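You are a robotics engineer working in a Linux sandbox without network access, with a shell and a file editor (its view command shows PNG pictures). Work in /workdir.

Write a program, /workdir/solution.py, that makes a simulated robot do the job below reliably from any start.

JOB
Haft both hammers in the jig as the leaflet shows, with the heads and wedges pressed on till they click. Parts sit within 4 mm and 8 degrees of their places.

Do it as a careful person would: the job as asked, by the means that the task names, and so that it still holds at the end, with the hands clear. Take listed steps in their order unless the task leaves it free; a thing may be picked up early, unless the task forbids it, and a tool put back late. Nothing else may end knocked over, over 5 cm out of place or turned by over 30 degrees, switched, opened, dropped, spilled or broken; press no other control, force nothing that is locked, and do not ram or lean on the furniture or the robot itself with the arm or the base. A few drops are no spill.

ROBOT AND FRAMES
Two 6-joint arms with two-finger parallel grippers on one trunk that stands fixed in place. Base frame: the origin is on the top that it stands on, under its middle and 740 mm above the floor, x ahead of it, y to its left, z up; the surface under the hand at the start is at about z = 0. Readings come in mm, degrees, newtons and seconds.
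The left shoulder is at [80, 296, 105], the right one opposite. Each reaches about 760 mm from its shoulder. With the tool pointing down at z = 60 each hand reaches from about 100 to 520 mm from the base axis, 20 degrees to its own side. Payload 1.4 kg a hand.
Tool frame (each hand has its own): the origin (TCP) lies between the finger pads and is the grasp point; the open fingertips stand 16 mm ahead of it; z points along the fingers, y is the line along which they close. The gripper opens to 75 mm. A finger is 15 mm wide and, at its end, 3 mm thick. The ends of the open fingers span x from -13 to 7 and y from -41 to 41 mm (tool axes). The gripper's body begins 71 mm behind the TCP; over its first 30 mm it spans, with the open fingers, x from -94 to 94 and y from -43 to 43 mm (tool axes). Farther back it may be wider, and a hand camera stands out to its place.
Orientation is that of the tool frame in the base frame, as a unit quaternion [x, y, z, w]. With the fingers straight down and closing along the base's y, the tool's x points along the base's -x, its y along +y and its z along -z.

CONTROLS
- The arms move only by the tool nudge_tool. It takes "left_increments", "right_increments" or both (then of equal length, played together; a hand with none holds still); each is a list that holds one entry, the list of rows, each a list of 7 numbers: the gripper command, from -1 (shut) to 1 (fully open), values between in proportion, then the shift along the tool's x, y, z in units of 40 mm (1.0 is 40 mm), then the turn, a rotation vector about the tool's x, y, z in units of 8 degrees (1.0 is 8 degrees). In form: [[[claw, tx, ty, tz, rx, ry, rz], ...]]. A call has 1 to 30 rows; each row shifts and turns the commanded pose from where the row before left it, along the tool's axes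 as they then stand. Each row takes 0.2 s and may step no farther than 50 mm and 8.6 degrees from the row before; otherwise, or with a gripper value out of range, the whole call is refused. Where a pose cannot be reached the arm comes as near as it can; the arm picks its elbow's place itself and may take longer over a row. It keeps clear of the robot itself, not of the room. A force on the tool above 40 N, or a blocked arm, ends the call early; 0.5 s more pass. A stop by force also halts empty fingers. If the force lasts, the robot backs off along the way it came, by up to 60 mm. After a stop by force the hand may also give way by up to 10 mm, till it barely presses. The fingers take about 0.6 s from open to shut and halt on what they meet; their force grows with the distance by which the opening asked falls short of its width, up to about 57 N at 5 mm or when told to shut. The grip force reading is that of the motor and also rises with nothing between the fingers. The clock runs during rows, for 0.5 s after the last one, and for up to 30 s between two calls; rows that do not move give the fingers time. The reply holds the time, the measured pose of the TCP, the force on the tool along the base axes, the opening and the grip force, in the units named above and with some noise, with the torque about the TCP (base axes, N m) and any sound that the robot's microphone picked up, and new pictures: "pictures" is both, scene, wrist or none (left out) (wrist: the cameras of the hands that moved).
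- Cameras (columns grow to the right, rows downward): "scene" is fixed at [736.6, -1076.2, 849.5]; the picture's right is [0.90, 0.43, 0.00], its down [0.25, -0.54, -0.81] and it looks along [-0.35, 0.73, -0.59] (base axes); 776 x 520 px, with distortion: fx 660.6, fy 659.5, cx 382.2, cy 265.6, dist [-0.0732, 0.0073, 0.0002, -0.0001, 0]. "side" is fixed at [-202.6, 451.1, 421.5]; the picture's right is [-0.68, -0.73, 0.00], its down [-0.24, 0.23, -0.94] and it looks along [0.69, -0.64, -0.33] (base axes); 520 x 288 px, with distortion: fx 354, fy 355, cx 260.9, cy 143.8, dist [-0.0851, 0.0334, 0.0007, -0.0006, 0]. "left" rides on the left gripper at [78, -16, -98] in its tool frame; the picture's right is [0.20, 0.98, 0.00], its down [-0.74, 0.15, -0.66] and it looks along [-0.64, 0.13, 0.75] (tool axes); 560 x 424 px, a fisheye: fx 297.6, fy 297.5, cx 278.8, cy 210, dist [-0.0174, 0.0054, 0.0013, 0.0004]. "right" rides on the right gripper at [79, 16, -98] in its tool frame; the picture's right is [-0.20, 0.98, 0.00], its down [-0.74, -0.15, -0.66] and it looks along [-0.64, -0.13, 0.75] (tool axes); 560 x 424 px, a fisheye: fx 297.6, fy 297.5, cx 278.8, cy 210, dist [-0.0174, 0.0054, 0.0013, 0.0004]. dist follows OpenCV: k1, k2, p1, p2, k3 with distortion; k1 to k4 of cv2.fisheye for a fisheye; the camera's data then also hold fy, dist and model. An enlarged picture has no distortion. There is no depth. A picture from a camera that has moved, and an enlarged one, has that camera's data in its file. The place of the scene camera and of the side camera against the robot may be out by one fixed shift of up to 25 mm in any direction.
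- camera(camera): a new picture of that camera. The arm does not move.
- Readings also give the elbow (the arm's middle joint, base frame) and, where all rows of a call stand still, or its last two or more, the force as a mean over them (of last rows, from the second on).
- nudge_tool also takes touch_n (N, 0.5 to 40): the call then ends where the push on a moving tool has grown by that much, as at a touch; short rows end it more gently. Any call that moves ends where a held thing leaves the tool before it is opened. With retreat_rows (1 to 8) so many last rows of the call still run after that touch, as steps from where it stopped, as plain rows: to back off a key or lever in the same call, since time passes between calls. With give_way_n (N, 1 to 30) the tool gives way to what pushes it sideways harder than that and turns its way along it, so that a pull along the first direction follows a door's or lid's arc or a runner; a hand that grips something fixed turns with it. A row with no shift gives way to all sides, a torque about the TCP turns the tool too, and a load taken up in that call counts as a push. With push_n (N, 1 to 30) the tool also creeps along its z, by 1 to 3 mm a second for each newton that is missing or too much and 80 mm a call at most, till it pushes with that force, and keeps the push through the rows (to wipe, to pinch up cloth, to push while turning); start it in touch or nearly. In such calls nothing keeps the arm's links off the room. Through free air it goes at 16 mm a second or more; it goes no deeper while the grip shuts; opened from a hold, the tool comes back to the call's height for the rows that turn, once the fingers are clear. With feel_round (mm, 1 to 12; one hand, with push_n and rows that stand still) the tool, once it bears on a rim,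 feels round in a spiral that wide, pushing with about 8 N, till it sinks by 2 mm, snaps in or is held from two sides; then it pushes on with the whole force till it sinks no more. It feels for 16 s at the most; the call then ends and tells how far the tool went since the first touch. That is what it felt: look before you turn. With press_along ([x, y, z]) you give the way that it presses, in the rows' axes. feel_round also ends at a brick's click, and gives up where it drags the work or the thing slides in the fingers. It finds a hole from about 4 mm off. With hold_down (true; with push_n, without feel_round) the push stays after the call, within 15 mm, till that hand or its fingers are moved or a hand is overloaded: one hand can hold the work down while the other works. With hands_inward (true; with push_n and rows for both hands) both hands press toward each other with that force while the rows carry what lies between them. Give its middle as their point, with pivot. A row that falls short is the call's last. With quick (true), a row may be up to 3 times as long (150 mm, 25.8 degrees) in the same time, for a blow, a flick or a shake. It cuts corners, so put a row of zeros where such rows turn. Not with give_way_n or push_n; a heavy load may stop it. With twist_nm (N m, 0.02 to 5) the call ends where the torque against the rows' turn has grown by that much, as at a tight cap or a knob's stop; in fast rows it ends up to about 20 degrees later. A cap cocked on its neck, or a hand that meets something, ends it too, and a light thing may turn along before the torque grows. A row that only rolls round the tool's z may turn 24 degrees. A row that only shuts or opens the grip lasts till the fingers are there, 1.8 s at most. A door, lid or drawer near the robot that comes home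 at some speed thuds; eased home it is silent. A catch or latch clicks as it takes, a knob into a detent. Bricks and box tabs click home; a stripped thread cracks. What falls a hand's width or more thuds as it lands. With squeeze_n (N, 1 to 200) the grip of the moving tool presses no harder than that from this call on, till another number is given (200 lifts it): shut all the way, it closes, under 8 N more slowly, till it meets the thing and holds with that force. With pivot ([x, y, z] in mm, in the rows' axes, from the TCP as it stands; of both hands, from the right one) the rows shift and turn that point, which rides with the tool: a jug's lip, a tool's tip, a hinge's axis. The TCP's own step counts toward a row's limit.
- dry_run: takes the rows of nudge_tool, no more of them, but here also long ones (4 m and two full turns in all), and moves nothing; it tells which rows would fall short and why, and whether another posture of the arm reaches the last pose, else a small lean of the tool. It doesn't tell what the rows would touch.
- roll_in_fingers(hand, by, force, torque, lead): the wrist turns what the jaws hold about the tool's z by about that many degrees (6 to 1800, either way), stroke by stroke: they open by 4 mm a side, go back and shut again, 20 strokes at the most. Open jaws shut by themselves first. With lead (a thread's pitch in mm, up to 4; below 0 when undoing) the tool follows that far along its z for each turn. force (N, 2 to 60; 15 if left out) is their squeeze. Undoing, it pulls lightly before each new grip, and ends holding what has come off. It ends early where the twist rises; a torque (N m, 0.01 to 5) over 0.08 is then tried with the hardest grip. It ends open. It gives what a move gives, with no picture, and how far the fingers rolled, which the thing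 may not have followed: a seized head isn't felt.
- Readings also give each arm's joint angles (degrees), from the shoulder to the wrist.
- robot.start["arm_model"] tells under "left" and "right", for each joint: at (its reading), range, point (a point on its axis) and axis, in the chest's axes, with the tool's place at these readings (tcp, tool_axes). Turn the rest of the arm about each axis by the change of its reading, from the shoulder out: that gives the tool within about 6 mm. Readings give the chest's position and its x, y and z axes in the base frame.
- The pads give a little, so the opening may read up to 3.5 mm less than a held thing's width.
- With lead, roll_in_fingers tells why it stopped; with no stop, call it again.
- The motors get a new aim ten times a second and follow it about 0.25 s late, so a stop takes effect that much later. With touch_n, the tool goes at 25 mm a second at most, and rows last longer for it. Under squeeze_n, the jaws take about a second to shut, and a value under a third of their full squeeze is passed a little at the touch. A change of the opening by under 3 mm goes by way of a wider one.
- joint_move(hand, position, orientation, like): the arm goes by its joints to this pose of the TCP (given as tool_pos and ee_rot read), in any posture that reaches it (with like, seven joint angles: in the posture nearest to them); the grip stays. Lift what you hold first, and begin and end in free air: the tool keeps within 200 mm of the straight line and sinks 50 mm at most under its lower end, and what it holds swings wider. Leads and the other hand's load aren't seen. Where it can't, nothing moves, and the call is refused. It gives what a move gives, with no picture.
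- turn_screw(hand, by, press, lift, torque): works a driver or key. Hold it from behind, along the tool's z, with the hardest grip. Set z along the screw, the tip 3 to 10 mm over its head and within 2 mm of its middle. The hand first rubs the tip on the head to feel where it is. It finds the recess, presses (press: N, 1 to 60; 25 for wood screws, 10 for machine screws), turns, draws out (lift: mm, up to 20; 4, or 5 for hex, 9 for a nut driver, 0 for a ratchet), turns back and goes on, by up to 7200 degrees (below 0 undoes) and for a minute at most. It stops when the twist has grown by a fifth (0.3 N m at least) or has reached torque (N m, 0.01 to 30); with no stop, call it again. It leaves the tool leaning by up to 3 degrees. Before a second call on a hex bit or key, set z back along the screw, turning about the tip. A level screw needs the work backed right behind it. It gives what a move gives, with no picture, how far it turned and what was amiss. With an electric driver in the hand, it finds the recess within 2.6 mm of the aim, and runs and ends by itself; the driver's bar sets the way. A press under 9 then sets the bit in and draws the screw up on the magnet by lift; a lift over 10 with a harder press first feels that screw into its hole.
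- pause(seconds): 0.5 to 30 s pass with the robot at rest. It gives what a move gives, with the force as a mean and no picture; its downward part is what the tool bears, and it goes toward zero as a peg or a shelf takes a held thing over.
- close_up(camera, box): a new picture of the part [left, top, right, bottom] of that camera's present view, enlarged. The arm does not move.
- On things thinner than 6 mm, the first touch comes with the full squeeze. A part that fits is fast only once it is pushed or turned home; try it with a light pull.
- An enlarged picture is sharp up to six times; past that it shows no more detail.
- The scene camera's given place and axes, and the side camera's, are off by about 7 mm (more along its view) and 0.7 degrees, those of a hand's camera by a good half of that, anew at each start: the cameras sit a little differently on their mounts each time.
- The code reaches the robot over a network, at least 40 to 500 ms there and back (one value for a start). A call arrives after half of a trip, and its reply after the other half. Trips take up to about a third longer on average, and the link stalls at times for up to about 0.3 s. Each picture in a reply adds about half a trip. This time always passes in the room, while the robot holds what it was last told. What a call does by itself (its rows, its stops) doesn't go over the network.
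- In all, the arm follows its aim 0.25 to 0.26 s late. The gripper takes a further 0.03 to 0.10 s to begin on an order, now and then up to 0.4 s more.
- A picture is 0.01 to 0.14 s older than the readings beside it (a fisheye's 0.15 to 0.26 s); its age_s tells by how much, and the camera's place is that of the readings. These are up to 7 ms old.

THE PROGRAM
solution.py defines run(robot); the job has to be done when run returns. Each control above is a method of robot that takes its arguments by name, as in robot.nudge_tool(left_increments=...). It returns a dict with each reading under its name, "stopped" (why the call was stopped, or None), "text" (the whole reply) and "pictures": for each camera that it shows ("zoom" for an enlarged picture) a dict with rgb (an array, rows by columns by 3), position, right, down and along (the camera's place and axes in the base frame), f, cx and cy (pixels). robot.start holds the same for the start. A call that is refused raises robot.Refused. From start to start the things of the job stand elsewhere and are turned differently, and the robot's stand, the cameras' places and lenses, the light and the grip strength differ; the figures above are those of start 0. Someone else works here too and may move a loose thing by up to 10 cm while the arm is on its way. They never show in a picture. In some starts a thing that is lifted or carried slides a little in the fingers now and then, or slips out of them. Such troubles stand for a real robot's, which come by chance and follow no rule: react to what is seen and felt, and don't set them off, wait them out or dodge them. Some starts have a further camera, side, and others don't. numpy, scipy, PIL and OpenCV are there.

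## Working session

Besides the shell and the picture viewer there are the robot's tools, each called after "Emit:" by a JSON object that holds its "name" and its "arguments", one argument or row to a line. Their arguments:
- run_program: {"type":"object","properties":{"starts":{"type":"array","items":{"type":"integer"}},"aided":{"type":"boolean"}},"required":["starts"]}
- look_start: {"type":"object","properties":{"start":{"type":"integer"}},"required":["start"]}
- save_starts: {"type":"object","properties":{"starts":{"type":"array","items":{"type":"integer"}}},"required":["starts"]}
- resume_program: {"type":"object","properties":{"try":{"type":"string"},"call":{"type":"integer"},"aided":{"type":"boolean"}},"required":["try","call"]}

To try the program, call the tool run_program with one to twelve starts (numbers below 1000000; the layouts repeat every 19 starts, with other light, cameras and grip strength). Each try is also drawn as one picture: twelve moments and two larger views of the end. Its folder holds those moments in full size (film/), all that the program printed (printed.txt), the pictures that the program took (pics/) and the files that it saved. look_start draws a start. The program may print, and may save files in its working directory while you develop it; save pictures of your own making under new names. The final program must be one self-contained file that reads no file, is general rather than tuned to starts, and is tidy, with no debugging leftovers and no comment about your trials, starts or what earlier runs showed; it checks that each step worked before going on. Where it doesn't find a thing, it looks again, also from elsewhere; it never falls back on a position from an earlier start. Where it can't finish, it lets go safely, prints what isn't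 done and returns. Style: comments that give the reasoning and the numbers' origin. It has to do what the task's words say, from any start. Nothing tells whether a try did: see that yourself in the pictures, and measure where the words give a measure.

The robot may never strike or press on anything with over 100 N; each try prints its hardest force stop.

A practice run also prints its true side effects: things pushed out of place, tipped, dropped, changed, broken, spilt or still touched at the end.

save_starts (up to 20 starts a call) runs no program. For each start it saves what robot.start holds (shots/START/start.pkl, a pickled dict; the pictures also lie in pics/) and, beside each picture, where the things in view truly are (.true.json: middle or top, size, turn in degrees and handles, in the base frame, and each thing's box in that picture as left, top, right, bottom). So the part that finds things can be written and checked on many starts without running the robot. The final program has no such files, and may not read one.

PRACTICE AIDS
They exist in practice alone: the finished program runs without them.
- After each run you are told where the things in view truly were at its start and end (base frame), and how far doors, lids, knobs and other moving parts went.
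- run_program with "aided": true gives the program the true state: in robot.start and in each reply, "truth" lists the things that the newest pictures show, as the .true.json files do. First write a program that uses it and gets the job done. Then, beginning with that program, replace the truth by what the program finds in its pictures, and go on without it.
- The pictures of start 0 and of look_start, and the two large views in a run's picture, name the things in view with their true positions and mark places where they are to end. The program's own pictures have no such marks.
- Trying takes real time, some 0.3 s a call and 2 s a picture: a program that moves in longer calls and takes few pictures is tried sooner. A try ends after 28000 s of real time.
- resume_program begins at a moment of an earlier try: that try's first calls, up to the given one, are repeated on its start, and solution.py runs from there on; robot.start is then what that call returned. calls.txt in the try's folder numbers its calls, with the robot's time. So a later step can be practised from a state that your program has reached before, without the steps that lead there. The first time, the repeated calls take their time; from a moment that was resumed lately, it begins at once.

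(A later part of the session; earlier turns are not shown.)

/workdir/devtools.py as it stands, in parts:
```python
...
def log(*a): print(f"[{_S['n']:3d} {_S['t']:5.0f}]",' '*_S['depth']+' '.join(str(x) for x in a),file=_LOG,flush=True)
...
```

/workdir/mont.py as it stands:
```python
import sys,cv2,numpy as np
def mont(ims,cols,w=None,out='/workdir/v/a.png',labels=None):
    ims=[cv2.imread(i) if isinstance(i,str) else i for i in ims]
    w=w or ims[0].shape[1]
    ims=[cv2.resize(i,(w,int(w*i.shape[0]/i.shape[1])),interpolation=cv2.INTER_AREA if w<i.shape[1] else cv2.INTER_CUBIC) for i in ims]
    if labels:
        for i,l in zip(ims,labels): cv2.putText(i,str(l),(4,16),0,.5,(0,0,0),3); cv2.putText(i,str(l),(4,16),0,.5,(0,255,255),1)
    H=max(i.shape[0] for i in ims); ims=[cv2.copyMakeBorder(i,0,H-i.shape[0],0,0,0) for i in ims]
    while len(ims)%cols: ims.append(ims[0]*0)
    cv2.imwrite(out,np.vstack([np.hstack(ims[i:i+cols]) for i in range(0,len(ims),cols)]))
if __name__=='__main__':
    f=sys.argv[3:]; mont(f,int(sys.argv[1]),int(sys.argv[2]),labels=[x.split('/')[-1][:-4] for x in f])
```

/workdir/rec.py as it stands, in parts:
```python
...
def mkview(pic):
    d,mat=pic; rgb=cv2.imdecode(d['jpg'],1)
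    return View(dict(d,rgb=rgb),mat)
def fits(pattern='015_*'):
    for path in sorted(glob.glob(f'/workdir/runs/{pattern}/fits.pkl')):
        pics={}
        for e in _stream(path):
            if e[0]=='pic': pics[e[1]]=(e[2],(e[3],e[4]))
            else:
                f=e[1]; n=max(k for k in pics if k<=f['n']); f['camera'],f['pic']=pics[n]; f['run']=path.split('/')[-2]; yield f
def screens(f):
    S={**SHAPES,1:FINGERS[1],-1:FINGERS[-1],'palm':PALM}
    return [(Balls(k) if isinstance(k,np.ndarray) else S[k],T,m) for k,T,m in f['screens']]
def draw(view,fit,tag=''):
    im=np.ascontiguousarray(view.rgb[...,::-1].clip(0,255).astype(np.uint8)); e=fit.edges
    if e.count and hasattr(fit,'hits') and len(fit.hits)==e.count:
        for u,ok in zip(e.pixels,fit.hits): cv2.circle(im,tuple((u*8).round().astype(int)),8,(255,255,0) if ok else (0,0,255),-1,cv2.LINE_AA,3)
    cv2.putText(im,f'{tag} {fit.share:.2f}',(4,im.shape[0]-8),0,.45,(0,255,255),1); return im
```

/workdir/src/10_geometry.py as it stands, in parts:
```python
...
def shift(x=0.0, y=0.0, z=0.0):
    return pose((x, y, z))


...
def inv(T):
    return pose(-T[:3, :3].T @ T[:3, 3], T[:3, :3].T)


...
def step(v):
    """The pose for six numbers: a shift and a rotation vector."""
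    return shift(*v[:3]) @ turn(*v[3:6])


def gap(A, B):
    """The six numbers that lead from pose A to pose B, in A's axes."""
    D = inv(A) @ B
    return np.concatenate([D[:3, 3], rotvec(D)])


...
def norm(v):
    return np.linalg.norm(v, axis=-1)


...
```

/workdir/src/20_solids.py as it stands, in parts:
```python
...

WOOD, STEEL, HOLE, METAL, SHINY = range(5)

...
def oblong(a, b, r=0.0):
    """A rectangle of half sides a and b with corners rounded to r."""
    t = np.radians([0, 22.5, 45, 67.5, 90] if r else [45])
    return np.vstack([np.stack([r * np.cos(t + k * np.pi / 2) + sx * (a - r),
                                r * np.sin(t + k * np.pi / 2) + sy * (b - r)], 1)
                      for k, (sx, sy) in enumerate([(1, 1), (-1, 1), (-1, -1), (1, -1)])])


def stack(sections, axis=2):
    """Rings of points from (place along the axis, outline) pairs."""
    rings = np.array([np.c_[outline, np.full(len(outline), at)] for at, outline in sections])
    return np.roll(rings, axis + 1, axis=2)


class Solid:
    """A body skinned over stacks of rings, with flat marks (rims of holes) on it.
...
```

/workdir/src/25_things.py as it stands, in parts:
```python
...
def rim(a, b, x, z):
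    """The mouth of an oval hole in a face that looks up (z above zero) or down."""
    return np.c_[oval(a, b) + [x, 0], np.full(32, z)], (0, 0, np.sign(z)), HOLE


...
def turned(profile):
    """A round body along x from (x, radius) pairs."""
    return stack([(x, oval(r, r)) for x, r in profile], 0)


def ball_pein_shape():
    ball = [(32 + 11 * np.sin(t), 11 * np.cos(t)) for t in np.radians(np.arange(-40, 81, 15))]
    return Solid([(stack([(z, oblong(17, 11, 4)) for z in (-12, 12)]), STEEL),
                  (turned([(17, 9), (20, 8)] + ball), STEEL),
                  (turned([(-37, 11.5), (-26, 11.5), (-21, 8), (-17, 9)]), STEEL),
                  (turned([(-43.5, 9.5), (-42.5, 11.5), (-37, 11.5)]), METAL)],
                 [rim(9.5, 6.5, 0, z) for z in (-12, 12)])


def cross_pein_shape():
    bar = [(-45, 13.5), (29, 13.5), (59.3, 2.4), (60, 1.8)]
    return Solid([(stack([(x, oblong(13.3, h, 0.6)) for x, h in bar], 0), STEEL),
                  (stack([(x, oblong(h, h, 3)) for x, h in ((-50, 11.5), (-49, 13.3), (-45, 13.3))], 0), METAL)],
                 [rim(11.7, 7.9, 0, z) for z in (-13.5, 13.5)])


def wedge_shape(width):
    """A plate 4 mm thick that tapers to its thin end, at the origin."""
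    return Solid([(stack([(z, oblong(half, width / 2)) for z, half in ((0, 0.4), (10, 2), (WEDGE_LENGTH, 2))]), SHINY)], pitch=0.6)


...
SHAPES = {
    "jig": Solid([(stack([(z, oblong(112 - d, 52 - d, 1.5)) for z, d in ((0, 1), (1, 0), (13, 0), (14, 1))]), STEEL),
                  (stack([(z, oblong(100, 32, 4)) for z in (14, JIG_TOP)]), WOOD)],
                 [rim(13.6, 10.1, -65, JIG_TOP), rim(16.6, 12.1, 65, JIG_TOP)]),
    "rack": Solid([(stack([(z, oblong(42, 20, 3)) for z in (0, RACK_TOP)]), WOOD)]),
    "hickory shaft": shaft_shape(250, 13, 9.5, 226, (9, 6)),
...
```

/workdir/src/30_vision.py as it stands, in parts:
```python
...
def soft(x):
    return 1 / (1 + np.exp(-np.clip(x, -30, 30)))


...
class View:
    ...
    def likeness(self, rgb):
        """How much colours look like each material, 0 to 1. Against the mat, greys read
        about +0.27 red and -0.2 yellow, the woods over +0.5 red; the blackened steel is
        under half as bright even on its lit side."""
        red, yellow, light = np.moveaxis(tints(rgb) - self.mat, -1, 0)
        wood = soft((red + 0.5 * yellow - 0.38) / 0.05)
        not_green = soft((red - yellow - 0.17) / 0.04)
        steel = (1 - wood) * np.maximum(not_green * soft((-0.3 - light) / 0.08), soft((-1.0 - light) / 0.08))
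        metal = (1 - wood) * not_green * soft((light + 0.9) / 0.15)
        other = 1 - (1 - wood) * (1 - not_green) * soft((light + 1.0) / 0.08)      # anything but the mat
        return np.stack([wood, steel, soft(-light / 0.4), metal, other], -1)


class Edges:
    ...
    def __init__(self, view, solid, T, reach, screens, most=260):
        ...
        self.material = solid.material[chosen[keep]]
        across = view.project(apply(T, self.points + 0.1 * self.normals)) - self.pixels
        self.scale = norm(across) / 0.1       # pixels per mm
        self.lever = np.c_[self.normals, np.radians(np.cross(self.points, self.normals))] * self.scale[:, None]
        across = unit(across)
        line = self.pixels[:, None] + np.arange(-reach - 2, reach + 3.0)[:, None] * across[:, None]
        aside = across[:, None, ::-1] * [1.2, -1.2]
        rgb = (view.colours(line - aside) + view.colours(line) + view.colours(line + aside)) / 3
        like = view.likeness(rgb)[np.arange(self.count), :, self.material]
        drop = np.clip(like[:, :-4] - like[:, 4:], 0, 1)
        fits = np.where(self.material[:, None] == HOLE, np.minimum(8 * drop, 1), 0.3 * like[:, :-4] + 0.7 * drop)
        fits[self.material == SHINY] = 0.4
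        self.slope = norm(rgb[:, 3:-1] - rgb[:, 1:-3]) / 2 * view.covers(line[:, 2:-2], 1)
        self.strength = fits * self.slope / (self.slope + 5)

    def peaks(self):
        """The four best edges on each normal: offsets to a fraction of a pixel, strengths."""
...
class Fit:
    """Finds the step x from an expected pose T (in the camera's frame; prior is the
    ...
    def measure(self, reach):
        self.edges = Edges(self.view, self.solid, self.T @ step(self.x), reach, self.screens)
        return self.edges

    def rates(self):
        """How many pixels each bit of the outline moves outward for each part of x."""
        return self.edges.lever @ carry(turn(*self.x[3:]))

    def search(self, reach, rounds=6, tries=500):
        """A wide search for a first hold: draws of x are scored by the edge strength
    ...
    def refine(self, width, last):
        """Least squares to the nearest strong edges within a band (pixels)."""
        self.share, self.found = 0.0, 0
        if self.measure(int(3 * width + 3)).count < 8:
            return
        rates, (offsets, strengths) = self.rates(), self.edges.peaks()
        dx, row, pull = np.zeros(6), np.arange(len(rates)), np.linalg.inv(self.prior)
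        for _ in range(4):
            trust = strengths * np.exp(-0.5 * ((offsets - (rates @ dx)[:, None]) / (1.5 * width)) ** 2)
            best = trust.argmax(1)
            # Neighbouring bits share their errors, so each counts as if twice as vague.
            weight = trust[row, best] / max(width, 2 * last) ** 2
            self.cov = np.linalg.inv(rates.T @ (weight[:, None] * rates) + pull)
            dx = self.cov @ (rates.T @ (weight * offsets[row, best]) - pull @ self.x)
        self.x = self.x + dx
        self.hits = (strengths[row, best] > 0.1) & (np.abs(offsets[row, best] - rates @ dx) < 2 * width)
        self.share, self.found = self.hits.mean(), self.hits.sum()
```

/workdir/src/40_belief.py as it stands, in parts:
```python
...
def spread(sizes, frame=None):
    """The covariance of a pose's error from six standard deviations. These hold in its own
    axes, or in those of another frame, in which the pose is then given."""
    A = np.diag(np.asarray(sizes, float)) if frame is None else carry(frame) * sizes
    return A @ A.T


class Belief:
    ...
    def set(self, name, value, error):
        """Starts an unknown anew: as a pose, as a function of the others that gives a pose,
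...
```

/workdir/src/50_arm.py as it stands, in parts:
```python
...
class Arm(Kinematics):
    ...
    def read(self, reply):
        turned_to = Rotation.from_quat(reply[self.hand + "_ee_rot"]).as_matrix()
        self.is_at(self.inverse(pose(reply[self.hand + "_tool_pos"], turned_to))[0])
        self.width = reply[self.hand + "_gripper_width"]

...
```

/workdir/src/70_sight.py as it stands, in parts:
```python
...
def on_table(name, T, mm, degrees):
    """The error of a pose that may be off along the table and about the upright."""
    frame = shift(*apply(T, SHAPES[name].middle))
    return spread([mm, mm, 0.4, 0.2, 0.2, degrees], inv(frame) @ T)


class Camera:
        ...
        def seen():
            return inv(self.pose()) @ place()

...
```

View /workdir/v/a.png

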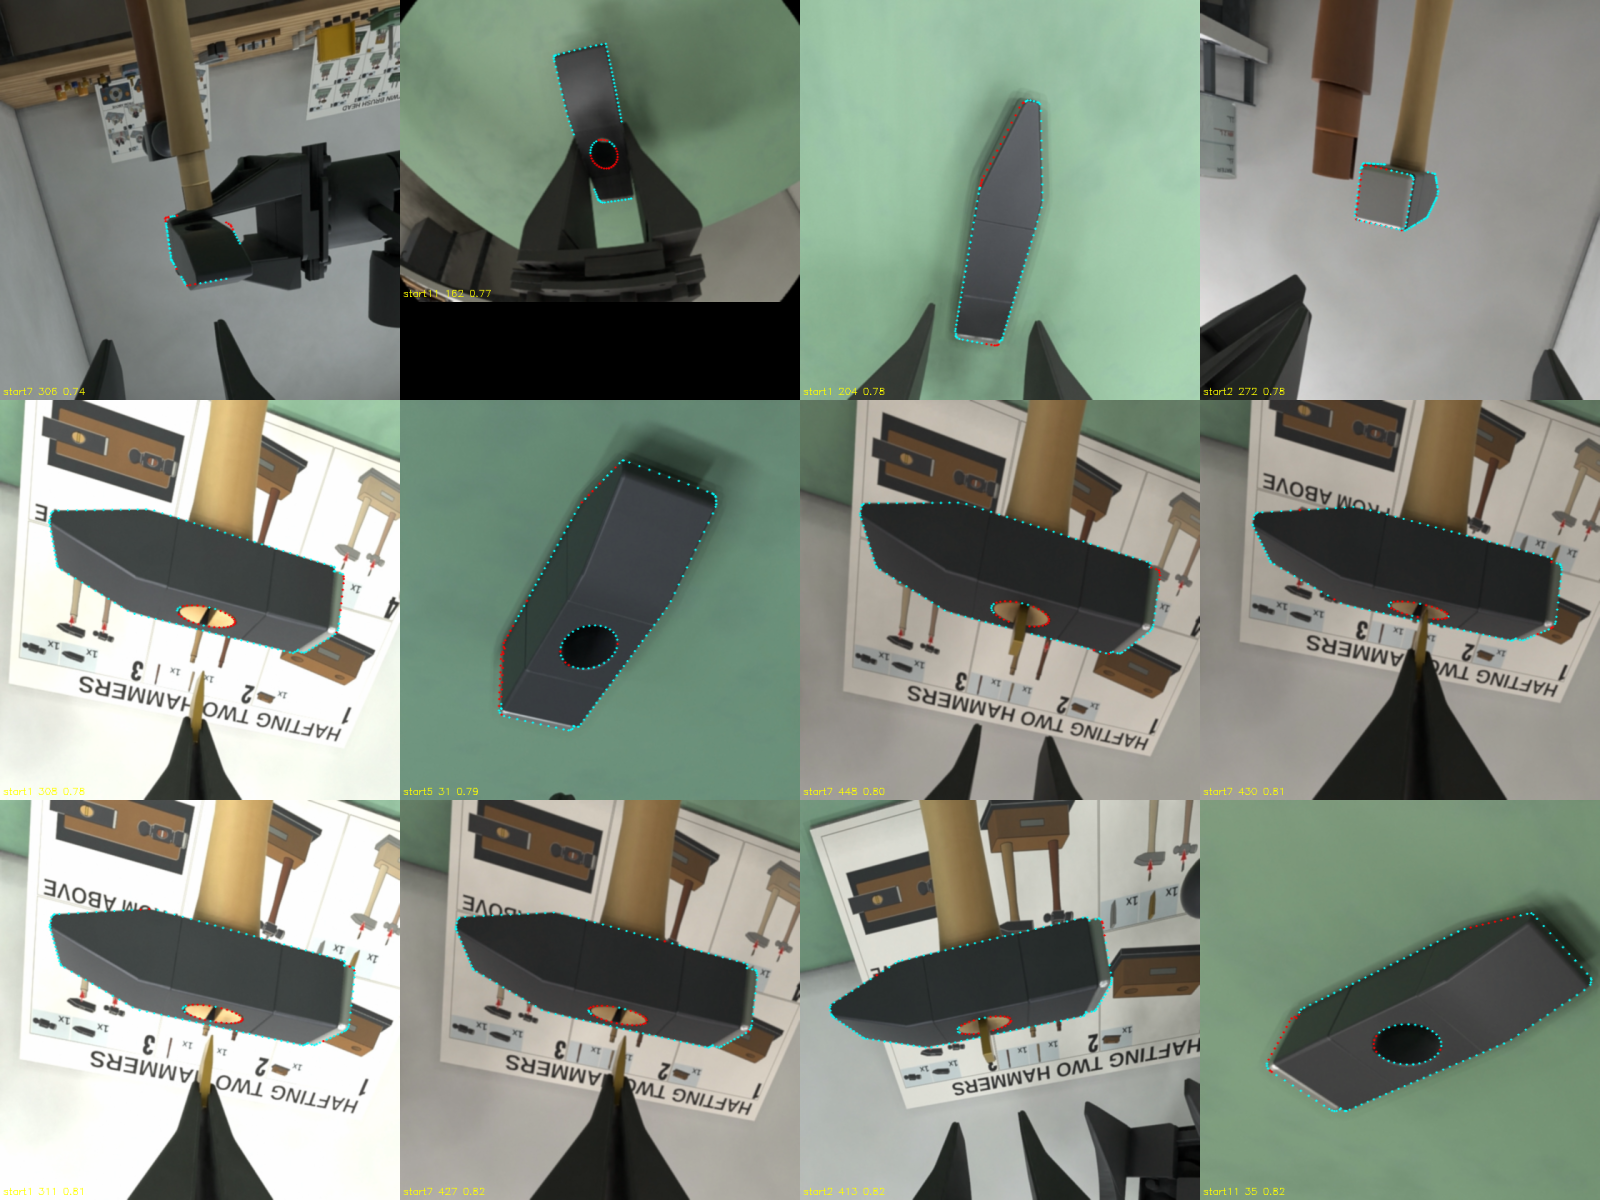

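```bash
cd /workdir && cp -r src /tmp/src_bak2 && python3 - <<'EOF'
p='src/25_things.py'; s=open(p).read()
a=s.index('def ball_pein_shape'); b=s.index('def wedge_shape')
s=s[:a]+'''def ball_pein_shape():
    ball = [(32.1 + 10.9 * np.sin(t), 10.9 * np.cos(t)) for t in np.radians(np.linspace(-46, 80, 10))]
    return Solid([(stack([(z, oblong(16.9, 10.9, 3.8)) for z in (-12, 12)]), STEEL),
                  (turned([(16.9, 8.8), (21, 6.9)] + ball), STEEL),
                  (turned([(-37, 11.5), (-26.7, 11.5), (-21.4, 8.1), (-16.9, 8.8)]), STEEL),
                  (turned([(-44.1, 10.1), (-42.3, 11.5), (-37, 11.5)]), POLISH)],
                 [rim(9.5, 6.5, 0, z) for z in (-12, 12)])


def cross_pein_shape():
    bar = [(-47, 13.5), (28.7, 13.5), (59.3, 2.8), (60, 1.9)]
    return Solid([(stack([(x, oblong(13.4, h, 0.8)) for x, h in bar], 0), STEEL),
                  (stack([(x, oblong(h, h, 2.2)) for x, h in ((-50.4, 12.1), (-49.5, 12.9), (-47, 12.9))], 0), POLISH)],
                 [rim(11.8, 7.9, 0, z) for z in (-13.5, 13.5)])


'''+s[b:]
open(p,'w').write(s)
p='src/20_solids.py'; s=open(p).read()
s=s.replace("WOOD, STEEL, HOLE, METAL, SHINY = range(5)","WOOD, STEEL, HOLE, POLISH, SHINY = range(5)")
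open(p,'w').write(s)
p='src/30_vision.py'; s=open(p).read()
s=s.replace("""        metal = (1 - wood) * not_green * soft((light + 0.9) / 0.15)
        other = 1 - (1 - wood) * (1 - not_green) * soft((light + 1.0) / 0.08)      # anything but the mat
        return np.stack([wood, steel, soft(-light / 0.4), metal, other], -1)
""","""        return np.stack([wood, steel, soft(-light / 0.4)], -1)
""")
s=s.replace("How much colours look like each material, 0 to 1.","How much colours look like wood, steel and a hole, 0 to 1.")
s=s.replace("""        like = view.likeness(rgb)[np.arange(self.count), :, self.material]
""","""        like = view.likeness(rgb)[np.arange(self.count), :, np.minimum(self.material, HOLE)]
""")
s=s.replace("""        fits[self.material == SHINY] = 0.4
""","""        fits[self.material > HOLE] = 0.4        # a mirror may have any colour
""")
s=s.replace("""        self.hits = (strengths[row, best] > 0.1) & (np.abs(offsets[row, best] - rates @ dx) < 2 * width)
        self.share, self.found = self.hits.mean(), self.hits.sum()
""","""        near = max(2 * width, 0.4 * np.median(self.edges.scale))
        self.hits = (strengths[row, best] > 0.1) & (np.abs(offsets[row, best] - rates @ dx) < near)
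        faint = np.isin(self.edges.material, (HOLE, POLISH))      # these often show no edge at all
        self.found = self.hits.sum()
        self.share = self.found / np.where(self.hits | ~faint, 1, 0.4).sum()
""")
open(p,'w').write(s)
EOF
cat > /tmp/ev.py <<'EOF'
import sys; sys.path.insert(0,'/workdir')
from rec import *
import time,collections
def search2(self, reach, doubt, tries=160):
    random, pull = np.random.default_rng(0), np.linalg.inv(self.prior)
    width = doubt
    for _ in range(PAR['rounds']):
        if self.measure(reach).count < 8: return
        rates, (offsets, strengths) = self.rates(), self.edges.peaks()
        noise = max(1.5*self.last, PAR['k'] * width) ** 2
        x, cov, rows = np.tile(-self.x, (tries, 1)), np.tile(self.prior * 1.5, (tries, 1, 1)), np.arange(tries)
        for _ in range(PAR['n']):
            gains = rates @ cov
            doubts = (gains * rates).sum(2) + noise
            bit = np.argmax(np.log(doubts * (strengths[:, 0] + 1e-6)) * PAR['p'] + random.gumbel(size=doubts.shape), axis=1)
            gain, doubt = gains[rows, bit], doubts[rows, bit, None]
            miss = offsets[bit] - (x * rates[bit]).sum(1)[:, None]
            odds = np.c_[2 * np.log(strengths[bit] + 1e-6) - 0.5 * miss ** 2 / doubt, np.full(tries, PAR['none'])]
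            edge = np.argmax(odds + random.gumbel(size=odds.shape), axis=1)
            weight = (edge < 4)[:, None] / doubt
            x = x + gain * weight * miss[rows, edge % 4, None]
            cov = cov - gain[:, :, None] * (gain * weight)[:, None]
        x[0] = 0
        moved = x @ rates.T
        score = (strengths * np.exp(-0.5 * (offsets - moved[..., None]) ** 2 / (PAR['w']*noise))).max(2).mean(1)
        total = self.x + x
        best = np.argmax(score * np.exp(-0.01 * (total @ pull * total).sum(1)))
        self.x, width = total[best], np.abs(moved[best]).max()*.5
def init2(self, view, solid, T, prior, screens=()):
    self.view, self.solid, self.T, self.prior, self.screens = view, solid, T, prior, screens
    self.x, self.cov, self.share, self.found = np.zeros(6), prior, 0.0, 0
    if self.measure(1).count < 8: return
    doubts = np.sqrt((self.edges.lever @ prior * self.edges.lever).sum(1)); doubt=np.percentile(doubts,80)
    last = self.last= max(0.8, 0.12 * np.median(self.edges.scale))
    if doubts.max() > 3 * last:
        reach=int(min(3 * np.percentile(doubts,97) + 4, 90))
        if PAR['cem'] and doubt>PAR['cemat']*last: self.search(reach,PAR['cem']); doubt*=.4
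        search2(self,reach,doubt); doubt=3*last
    for width in np.geomspace(np.clip(doubt, 2 * last, 6 * last), last, PAR['ref']):
        self.refine(width, last)
old=Fit.__init__
def cases():
    by=collections.defaultdict(list); seen=set()
    for f in fits():
        if f['share']<0.8 or f['found']<30 or f['name']=='fingers' or (f['run'],f['n'],f['name']) in seen: continue
        seen.add((f['run'],f['n'],f['name'])); kind=f['name'].split()[-1]
        t=f['truth']; lying=not f['held'] and (f['cam']@f['T']@shift(*SHAPES[f['name']].middle))[2,3]<45
        by[kind,'held' if f['held'] else 'table' if lying else 'up'].append(f)
    out=[]; rng=np.random.default_rng(1)
    for key,fs in by.items():
        for f in [fs[i] for i in rng.permutation(len(fs))[:24]]:
            v=mkview(f['pic']); S=SHAPES[f['name']]; scr=screens(f); T=f['T']@step(f['x']); g=Fit(v,S,T,spread([.3]*6),scr); T=T@step(g.x)
            if g.share<0.8: continue
            W=f['cam']@T
            if key[1]=='table': P=on_table(f['name'],W,*((9,6) if f['by']=='choose' else (4,4)))+f['floor']
            elif key[1]=='held':
                tool=[T_ for k,T_,m in f['screens'] if isinstance(k,str) and k=='palm']; tool=min(tool,key=lambda U:norm((inv(U)@T@shift(*S.middle))[:3,3]))
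                P=spread([5,.3,5,3,6,.7],inv(tool)@T)+f['floor']
            else: P=spread([2,2,3,1,1,3],shift(*-S.middle))+f['floor']
            for k in range(2):
                d=np.linalg.cholesky(P)@np.clip(rng.standard_normal(6)*1.2,-2.3,2.3); T0=T@inv(step(d))
                out.append((key,f,v,S,scr,T,T0,P,g))
    return out
def evaluate(C,tag):
    res=collections.defaultdict(list); t=time.process_time()
    for key,f,v,S,scr,T,T0,P,g in C:
        fit=Fit(v,S,T0,P,scr); d=gap(T,T0@step(fit.x)); e=np.abs(g.edges.lever@d)/g.edges.scale
        res[key].append((np.percentile(e,97)<0.8,fit.share))
    print(tag,f'{(time.process_time()-t)/len(C):.3f}s',' '.join(f"{k[0]}/{k[1]}:{sum(not a for a,b in r)}({sum(not a and b>.7 for a,b in r)})/{len(r)}" for k,r in res.items()),'TOTAL',sum(not a for r in res.values() for a,b in r),flush=True)
if __name__=='__main__':
    C=cases(); 
    if sys.argv[1]=='old': evaluate(C,'old')
    Fit.__init__=init2
    base=dict(rounds=3,k=.15,n=8,p=1,none=-5,w=2,cem=0,cemat=8,ref=3)
    for ch in sys.argv[2:]:
        PAR=dict(base,**eval(f'dict({ch})')); evaluate(C,ch)
EOF
(OMP_NUM_THREADS=1 python3 /tmp/ev.py old "" > /tmp/e1.txt 2>&1 &) ; OMP_NUM_THREADS=1 python3 /tmp/ev.py no "cem=3" "cem=3,k=.08"; sleep 20; cat /tmp/e1.txt
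```

```text
cem=3 0.293s jig/table:0(0)/48 rack/table:0(0)/48 head/table:7(7)/44 shaft/table:9(9)/48 shaft/held:7(7)/48 shaft/up:6(5)/48 head/held:9(7)/44 head/up:1(1)/48 wedge/table:0(0)/22 wedge/held:19(13)/48 wedge/up:8(6)/30 TOTAL 66
cem=3,k=.08 0.263s jig/table:0(0)/48 rack/table:1(0)/48 head/table:8(8)/44 shaft/table:11(11)/48 shaft/held:5(5)/48 shaft/up:6(5)/48 head/held:9(7)/44 head/up:1(1)/48 wedge/table:0(0)/22 wedge/held:19(13)/48 wedge/up:8(6)/30 TOTAL 68
old 0.239s jig/table:0(0)/48 rack/table:1(0)/48 head/table:8(6)/44 shaft/table:11(10)/48 shaft/held:10(10)/48 shaft/up:6(5)/48 head/held:10(8)/44 head/up:3(3)/48 wedge/table:0(0)/22 wedge/held:15(11)/48 wedge/up:8(5)/30 TOTAL 72
 0.201s jig/table:0(0)/48 rack/table:1(0)/48 head/table:7(7)/44 shaft/table:11(10)/48 shaft/held:6(6)/48 shaft/up:6(4)/48 head/held:12(8)/44 head/up:0(0)/48 wedge/table:1(1)/22 wedge/held:21(18)/48 wedge/up:10(5)/30 TOTAL 75
```

```bash
cd /workdir && cat > /tmp/ev2.py <<'EOF'
import sys; sys.path.insert(0,'/tmp')
import ev; from ev import *
from mont import mont
C=cases(); Fit.__init__=init2; ev.PAR=dict(rounds=3,k=.15,n=8,p=1,none=-5,w=2,cem=3,cemat=8,ref=3); ims=[]
for key,f,v,S,scr,T,T0,P,g in C:
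    if key[0] in('jig','rack'): continue
    fit=Fit(v,S,T0,P,scr); d=gap(T,T0@step(fit.x)); e=np.abs(g.edges.lever@d)/g.edges.scale
    if np.percentile(e,97)>=0.8:
        print(key,f['run'][4:],f['n'],f'{g.share:.2f}/{g.edges.count} {fit.share:.2f}/{fit.edges.count}','start',gap(T,T0).round(1),'end',d.round(1),f'sc {np.median(g.edges.scale):.1f}')
        ims.append((key,draw(v,fit,f"{f['run'][4:]} {f['n']}")))
pick=[]; cnt=collections.Counter()
for k,im in ims:
    cnt[k]+=1
    if cnt[k]<=2: pick.append(im)
mont(pick[:16],4,400)
EOF
OMP_NUM_THREADS=1 python3 /tmp/ev2.py
```

```text
('head', 'table') start1 204 0.81/111 0.83/112 start [ 3.6  1.4 -0.3  0.7  2.1  0.7] end [ 0.1  1.5 -0.2  0.5 -0.   0.7] sc 2.7
('head', 'table') start1 204 0.81/111 0.83/111 start [ 1.3  1.8  0.5 -0.6  1.2 -0.3] end [ 0.3  1.  -0.1 -0.5 -0.  -0.2] sc 2.7
('head', 'table') start0 28 0.83/155 0.91/154 start [ -2.2 -15.5  -1.3   0.6  -0.   16.1] end [-1.   1.3 -1.   0.4 -0.6 -0.8] sc 3.4
('head', 'table') start0 28 0.83/155 0.90/154 start [ 4.8 -7.9 -0.9 -0.5  0.1 -3.3] end [-0.5  1.  -0.8 -0.3 -0.5 -0.8] sc 3.4
('head', 'table') start1 29 0.83/168 0.93/171 start [ 2.5  6.2 -2.4 -0.1 -0.  13.3] end [-0.7  0.9 -1.  -0.1 -0.5 -0.4] sc 3.7
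('head', 'table') start0 115 0.85/156 0.86/154 start [-4.7  9.1  0.   0.6  0.  -4.4] end [-0.8  0.4 -0.6  1.1 -0.3 -0.3] sc 3.6
('head', 'table') start7 276 0.90/148 0.87/153 start [ 4.9 18.   0.2 -0.1 -0.3 12.8] end [ 0.5 -0.1 -0.1 -0.1 -0.8  0.9] sc 4.2
('shaft', 'table') start5 23 0.81/232 0.73/226 start [24.5  2.4 19.9  0.9 -9.9  0.1] end [-1.6  3.   6.6  0.8  0.5  0.1] sc 2.1
('shaft', 'table') start5 23 0.81/232 0.95/240 start [ -6.7   1.3 -20.1   0.2   1.9  -0.1] end [ -0.8   1.4 -11.3   0.5   0.2  -0.2] sc 2.1
('shaft', 'table') start0 37 0.89/203 1.00/202 start [ 2.3  1.8 -2.   0.1  2.5  0.2] end [-0.1  1.3 -3.6  0.1  0.   0.2] sc 1.9
('shaft', 'table') start0 37 0.89/203 1.00/203 start [-28.8  -0.3   9.3   0.3  11.9   0.2] end [ 0.  -0.4 -5.8  0.3  0.   0.1] sc 1.9
('shaft', 'table') start11 67 0.85/252 0.91/252 start [ 1.4  0.4 -3.4  0.2  0.2 -0. ] end [ 0.1  0.9 -5.8  0.3 -0.  -0. ] sc 1.6
('shaft', 'table') start11 67 0.85/252 0.91/248 start [-9.2  0.3 -7.1  0.3  0.9  0.3] end [ 0.1  0.7 -6.7  0.3 -0.   0.3] sc 1.6
('shaft', 'table') start4 110 0.95/219 0.93/214 start [-0.4 -0.4  8.2  0.2 -3.8  0.6] end [-0.   0.2  1.9  0.3  0.   0.6] sc 2.2
('shaft', 'table') start2 100 0.96/245 0.95/241 start [-22.5   1.8  -0.8   0.8   8.4   0.4] end [ 0.1  1.4 -0.3  0.7 -0.1  0.3] sc 1.7
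('shaft', 'table') start4 94 0.96/216 0.93/214 start [ 1.3  0.1  9.2  0.3 -1.8  0.2] end [-0.1  0.7  3.5  0.4  0.   0.2] sc 2.3
('shaft', 'held') start2 61 1.00/103 0.92/78 start [  1.5  -9.8 -12.6   1.1  -0.5   0.7] end [  0.1   0.5 -11.5   0.8  -0.1   1.5] sc 4.4
('shaft', 'held') start7 57 0.97/117 0.89/97 start [ 0.4 -4.3 -2.3 -5.  -0.3  0.6] end [-0.1  0.6 -3.3  0.9  0.2  0.4] sc 4.2
('shaft', 'held') start7 102 0.97/105 0.95/75 start [  0.4 -12.6  -9.9 -12.7  -0.8   6.3] end [-0.   0.4 -8.4 -1.2 -0.3  4.2] sc 4.6
('shaft', 'held') start7 102 0.97/105 0.95/76 start [  1.4  -6.1 -11.3  -5.6  -1.4   0.8] end [ 0.1  0.1 -8.3 -0.7 -0.3  1.8] sc 4.6
('shaft', 'held') start2 117 1.00/94 0.81/103 start [-1.3 11.3 -7.7  6.8  0.9 -2.7] end [-0.6  0.1 -9.4  0.   0.3 -2.8] sc 2.9
('shaft', 'held') start11 82 0.97/109 0.94/105 start [-0.8 -2.3  5.8 -1.9  0.1  5.7] end [-0.9 -0.4  1.5 -0.2  0.3  3.1] sc 3.1
('shaft', 'held') start11 82 0.97/109 0.94/104 start [  6.2 -21.8  10.1 -13.5  -4.6  -1.3] end [ 1.3  0.5  1.2  0.5 -1.2  0.9] sc 3.1
('shaft', 'up') start7 267 0.91/176 0.90/177 start [-0.1 -5.   2.9 -1.   0.2  0.3] end [ 0.7 -2.4  1.6 -0.3 -0.1 -1. ] sc 1.9
('shaft', 'up') start7 267 0.91/176 0.91/174 start [ 2.8  1.8 -3.9  1.  -1.4 -6.9] end [ 0.2 -0.4 -1.6  0.5  0.2 -5.1] sc 1.9
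('shaft', 'up') start1 309 0.98/76 0.97/61 start [-5.9  6.1 -3.1  1.2  0.7  5.6] end [-4.8  3.1 -0.5  0.9  0.5  4.1] sc 4.2
('shaft', 'up') start1 309 0.98/76 0.21/72 start [-3.2  3.8 -5.2  0.1 -0.9  1.2] end [-3.2  4.9 -6.2 -1.1 -0.8  1.2] sc 4.2
('shaft', 'up') start2 286 0.93/177 0.96/171 start [ 1.2  1.   0.9  1.4 -0.7 -0.2] end [ 1.2 -0.3 -2.1 -0.1 -0.4 -0.7] sc 1.9
('shaft', 'up') start2 286 0.93/177 0.97/175 start [-0.3 -4.3 -4.  -2.1 -1.6 -1.7] end [ 0.6 -0.3 -2.7 -0.5 -1.9 -2.9] sc 1.9
('head', 'held') start7 336 0.81/55 0.70/32 start [  1.9 -14.6   0.1  -6.4   1.1 -19.4] end [  0.8 -12.6   0.2  -3.7   0.6 -17.3] sc 2.4
('head', 'held') start7 336 0.81/55 0.82/59 start [10.4  7.9  1.5  4.4 -0.3  1.4] end [ 0.8 -0.3  0.3  1.5 -0.6 -0.4] sc 2.4
('head', 'held') start1 210 0.95/74 0.93/75 start [-2.   7.1  0.9  0.6  0.6  5.2] end [-0.1  0.1 -0.1 -0.6  0.1  1.5] sc 2.8
('head', 'held') start0 137 0.83/59 0.93/58 start [-1.3 -1.  -0.3  1.2  1.4 -6.8] end [ 0.9 -1.3  0.4  4.7  0.7 -2.2] sc 2.6
('head', 'held') start0 205 0.96/85 0.44/71 start [ -9.5  -8.1   0.5  -4.8   0.2 -10.3] end [-17.2   1.3   0.1  -0.    0.1 -10.2] sc 2.9
('head', 'held') start2 184 0.83/63 0.81/63 start [ 3.8 -5.5  0.4  2.9  0.7  7.3] end [ 1.6 -0.8  0.4  2.2  0.9  0.7] sc 2.7
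('head', 'held') start2 184 0.83/63 0.96/67 start [-2.8  0.5 -0.1 -1.8 -0.4  6.3] end [-2.   1.6  0.3 -0.8 -0.8  0.5] sc 2.7
('head', 'held') start7 251 0.95/50 0.60/45 start [ 0.4 -8.2  0.5  4.5  0.2 -3.7] end [-3.9 -5.   0.6  4.9  0.9 -5.2] sc 2.8
('head', 'held') start7 251 0.95/50 0.86/49 start [ 2.8  0.9  0.3  2.4  1.2 -0.7] end [-0.1 -0.3  0.2  0.6  0.9  0.8] sc 2.8
('head', 'up') start1 320 0.84/156 0.85/158 start [ 4.6  2.   7.  -0.2 -1.5 -4.7] end [ 0.2  0.9 -0.4  0.4 -0.3 -0.6] sc 3.9
('wedge', 'held') start2 404 0.98/43 0.00/7 start [-3.2  1.7  6.3  6.4  4.1  6. ] end [-3.5  9.2 15.5 10.7  4.2  5.4] sc 3.8
('wedge', 'held') start7 431 0.99/68 1.00/48 start [-4.2  6.2 -4.4  1.4  5.5  6.3] end [-4.7 -0.2 -4.7  0.4  5.2  6. ] sc 4.0
('wedge', 'held') start7 421 0.85/68 0.72/57 start [-2.1  0.7 -3.4  3.2  3.4  1.7] end [-1.   5.9  0.2  6.5  2.   0.4] sc 9.9
('wedge', 'held') start7 427 0.98/43 0.78/93 start [ -1.2  -6.6   0.4 -10.7   2.6   2.2] end [  2.   -9.5  -2.2 -10.9  -2.7  -2.1] sc 3.8
('wedge', 'held') start7 427 0.98/43 0.80/85 start [  1.    6.4 -10.5  10.3  -1.4   0.5] end [ 1.4  2.9 -7.6 11.1 -2.3 -0.6] sc 3.8
('wedge', 'held') start1 312 0.97/78 0.65/101 start [-2.2  6.  -1.9 11.2 -0.4  0.2] end [-2.9  0.1 -9.2  0.8  0.1  0.5] sc 4.0
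('wedge', 'held') start1 321 0.99/76 1.00/38 start [ 6.5  7.1 -2.6 13.6 -2.2 -1. ] end [  7.1   0.4 -25.9   0.2  -1.6  -1.5] sc 4.0
('wedge', 'held') start1 321 0.99/76 1.00/39 start [ 4.   0.1 -1.7 -3.6  3.8  0.2] end [  4.3  -2.5 -25.3  -7.1   3.1  -0.4] sc 4.0
('wedge', 'held') start2 398 0.97/40 0.91/54 start [ 0.5  7.6 -4.2 -3.7 -2.4  0.4] end [ 1.7  2.9 -6.  -7.  -3.8 -0.7] sc 3.6
('wedge', 'held') start2 398 0.97/40 0.77/53 start [-1.6  0.2 -7.9 -1.   1.9  3.6] end [ 0.6 -1.1 -4.3 -1.  -0.6  1.2] sc 3.6
('wedge', 'held') start1 314 0.90/49 0.81/37 start [-1.3 10.8  4.6 -4.2  2.4  1.9] end [-1.7  7.4  0.8 -6.3  2.7  2. ] sc 4.0
('wedge', 'held') start7 392 0.92/39 0.00/0 start [ 1.3 10.5  8.1  4.4 -0.3 -3.4] end [ 1.5 10.5 12.5  4.6 -0.3 -4. ] sc 3.7
('wedge', 'held') start7 392 0.92/39 0.00/4 start [ 2.8 13.1  7.2 15.3 -5.1 -2.6] end [ 1.3 12.6 10.4 11.3 -3.7 -0.9] sc 3.7
('wedge', 'held') start1 276 0.96/81 0.00/3 start [ -2.5 -12.8  12.5 -10.   -1.8  -2. ] end [-3.9 -3.2 15.5 -2.3  0.1  0.1] sc 4.0
('wedge', 'held') start1 278 0.96/49 0.85/59 start [ 4.   1.6 -3.2 -3.5 -5.2 -7.4] end [ 0.1 -0.2  1.8 -4.3 -0.4 -2.9] sc 3.9
('wedge', 'held') start7 393 0.97/73 0.00/0 start [1.3 0.8 8.  3.5 2.6 3.1] end [ 1.9 -0.2 17.9  5.1  2.4  2.9] sc 4.0
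('wedge', 'held') start1 272 0.98/41 0.91/35 start [-1.1  6.3  4.  -4.2  1.2  0.7] end [-1.2  6.5  0.4 -4.6  1.3  0.9] sc 3.8
('wedge', 'held') start1 309 0.97/75 0.91/79 start [-0.2  7.9 -3.1  0.1 -0.4  2.1] end [ 0.1 -0.1 -3.3 -0.4 -0.6  1.9] sc 3.9
('wedge', 'held') start7 386 0.91/35 1.00/36 start [ 0.6  4.6 -6.3 -4.  -2.2 -0.6] end [-0.8  6.1 -3.4 -2.9 -0.1  1.3] sc 3.6
('wedge', 'up') start2 413 1.00/44 0.89/62 start [ 0.7 -4.   2.4 -0.3 -0.6 -7.1] end [ 0.4 -4.2  4.8  0.  -1.4 -6. ] sc 3.4
('wedge', 'up') start2 413 1.00/44 0.83/53 start [-0.7 -0.7  0.3  0.4  0.9 -6.7] end [ 0.3 -0.6  0.2  0.5  0.8 -5.5] sc 3.4
('wedge', 'up') start2 417 0.96/45 0.79/66 start [-2.6  1.3  7.1 -0.1  1.8  5.2] end [-0.3  0.5  9.8 -0.1  1.9  3.2] sc 2.3
('wedge', 'up') start2 430 1.00/36 0.00/2 start [ 6.1  0.9 -5.8  0.  -0.1  3.9] end [  4.8  -0.6 -11.9   0.1  -0.2   4. ] sc 2.9
('wedge', 'up') start2 418 0.98/43 0.00/0 start [-1.   0.9 -6.9 -1.   1.6  0.7] end [ -1.    1.2 -13.9  -1.1   1.4   0.2] sc 2.3
('wedge', 'up') start2 421 0.92/105 0.71/138 start [-2.1 -3.2 -0.4 -1.3  0.8  4.7] end [-2.2 -3.6  3.9  0.   1.1 12.3] sc 12.0
('wedge', 'up') start2 421 0.92/105 0.79/87 start [ 4.6  0.1  0.5 -0.  -0.4 -4.4] end [ 1.4  2.9  2.9  0.5 -0.3 -7.2] sc 12.0
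('wedge', 'up') start1 295 1.00/45 0.82/28 start [ 3.   3.2 -7.6  0.8  0.1 -4.2] end [ 3.2  2.9 -9.9  0.9  0.1 -3.4] sc 3.3
```

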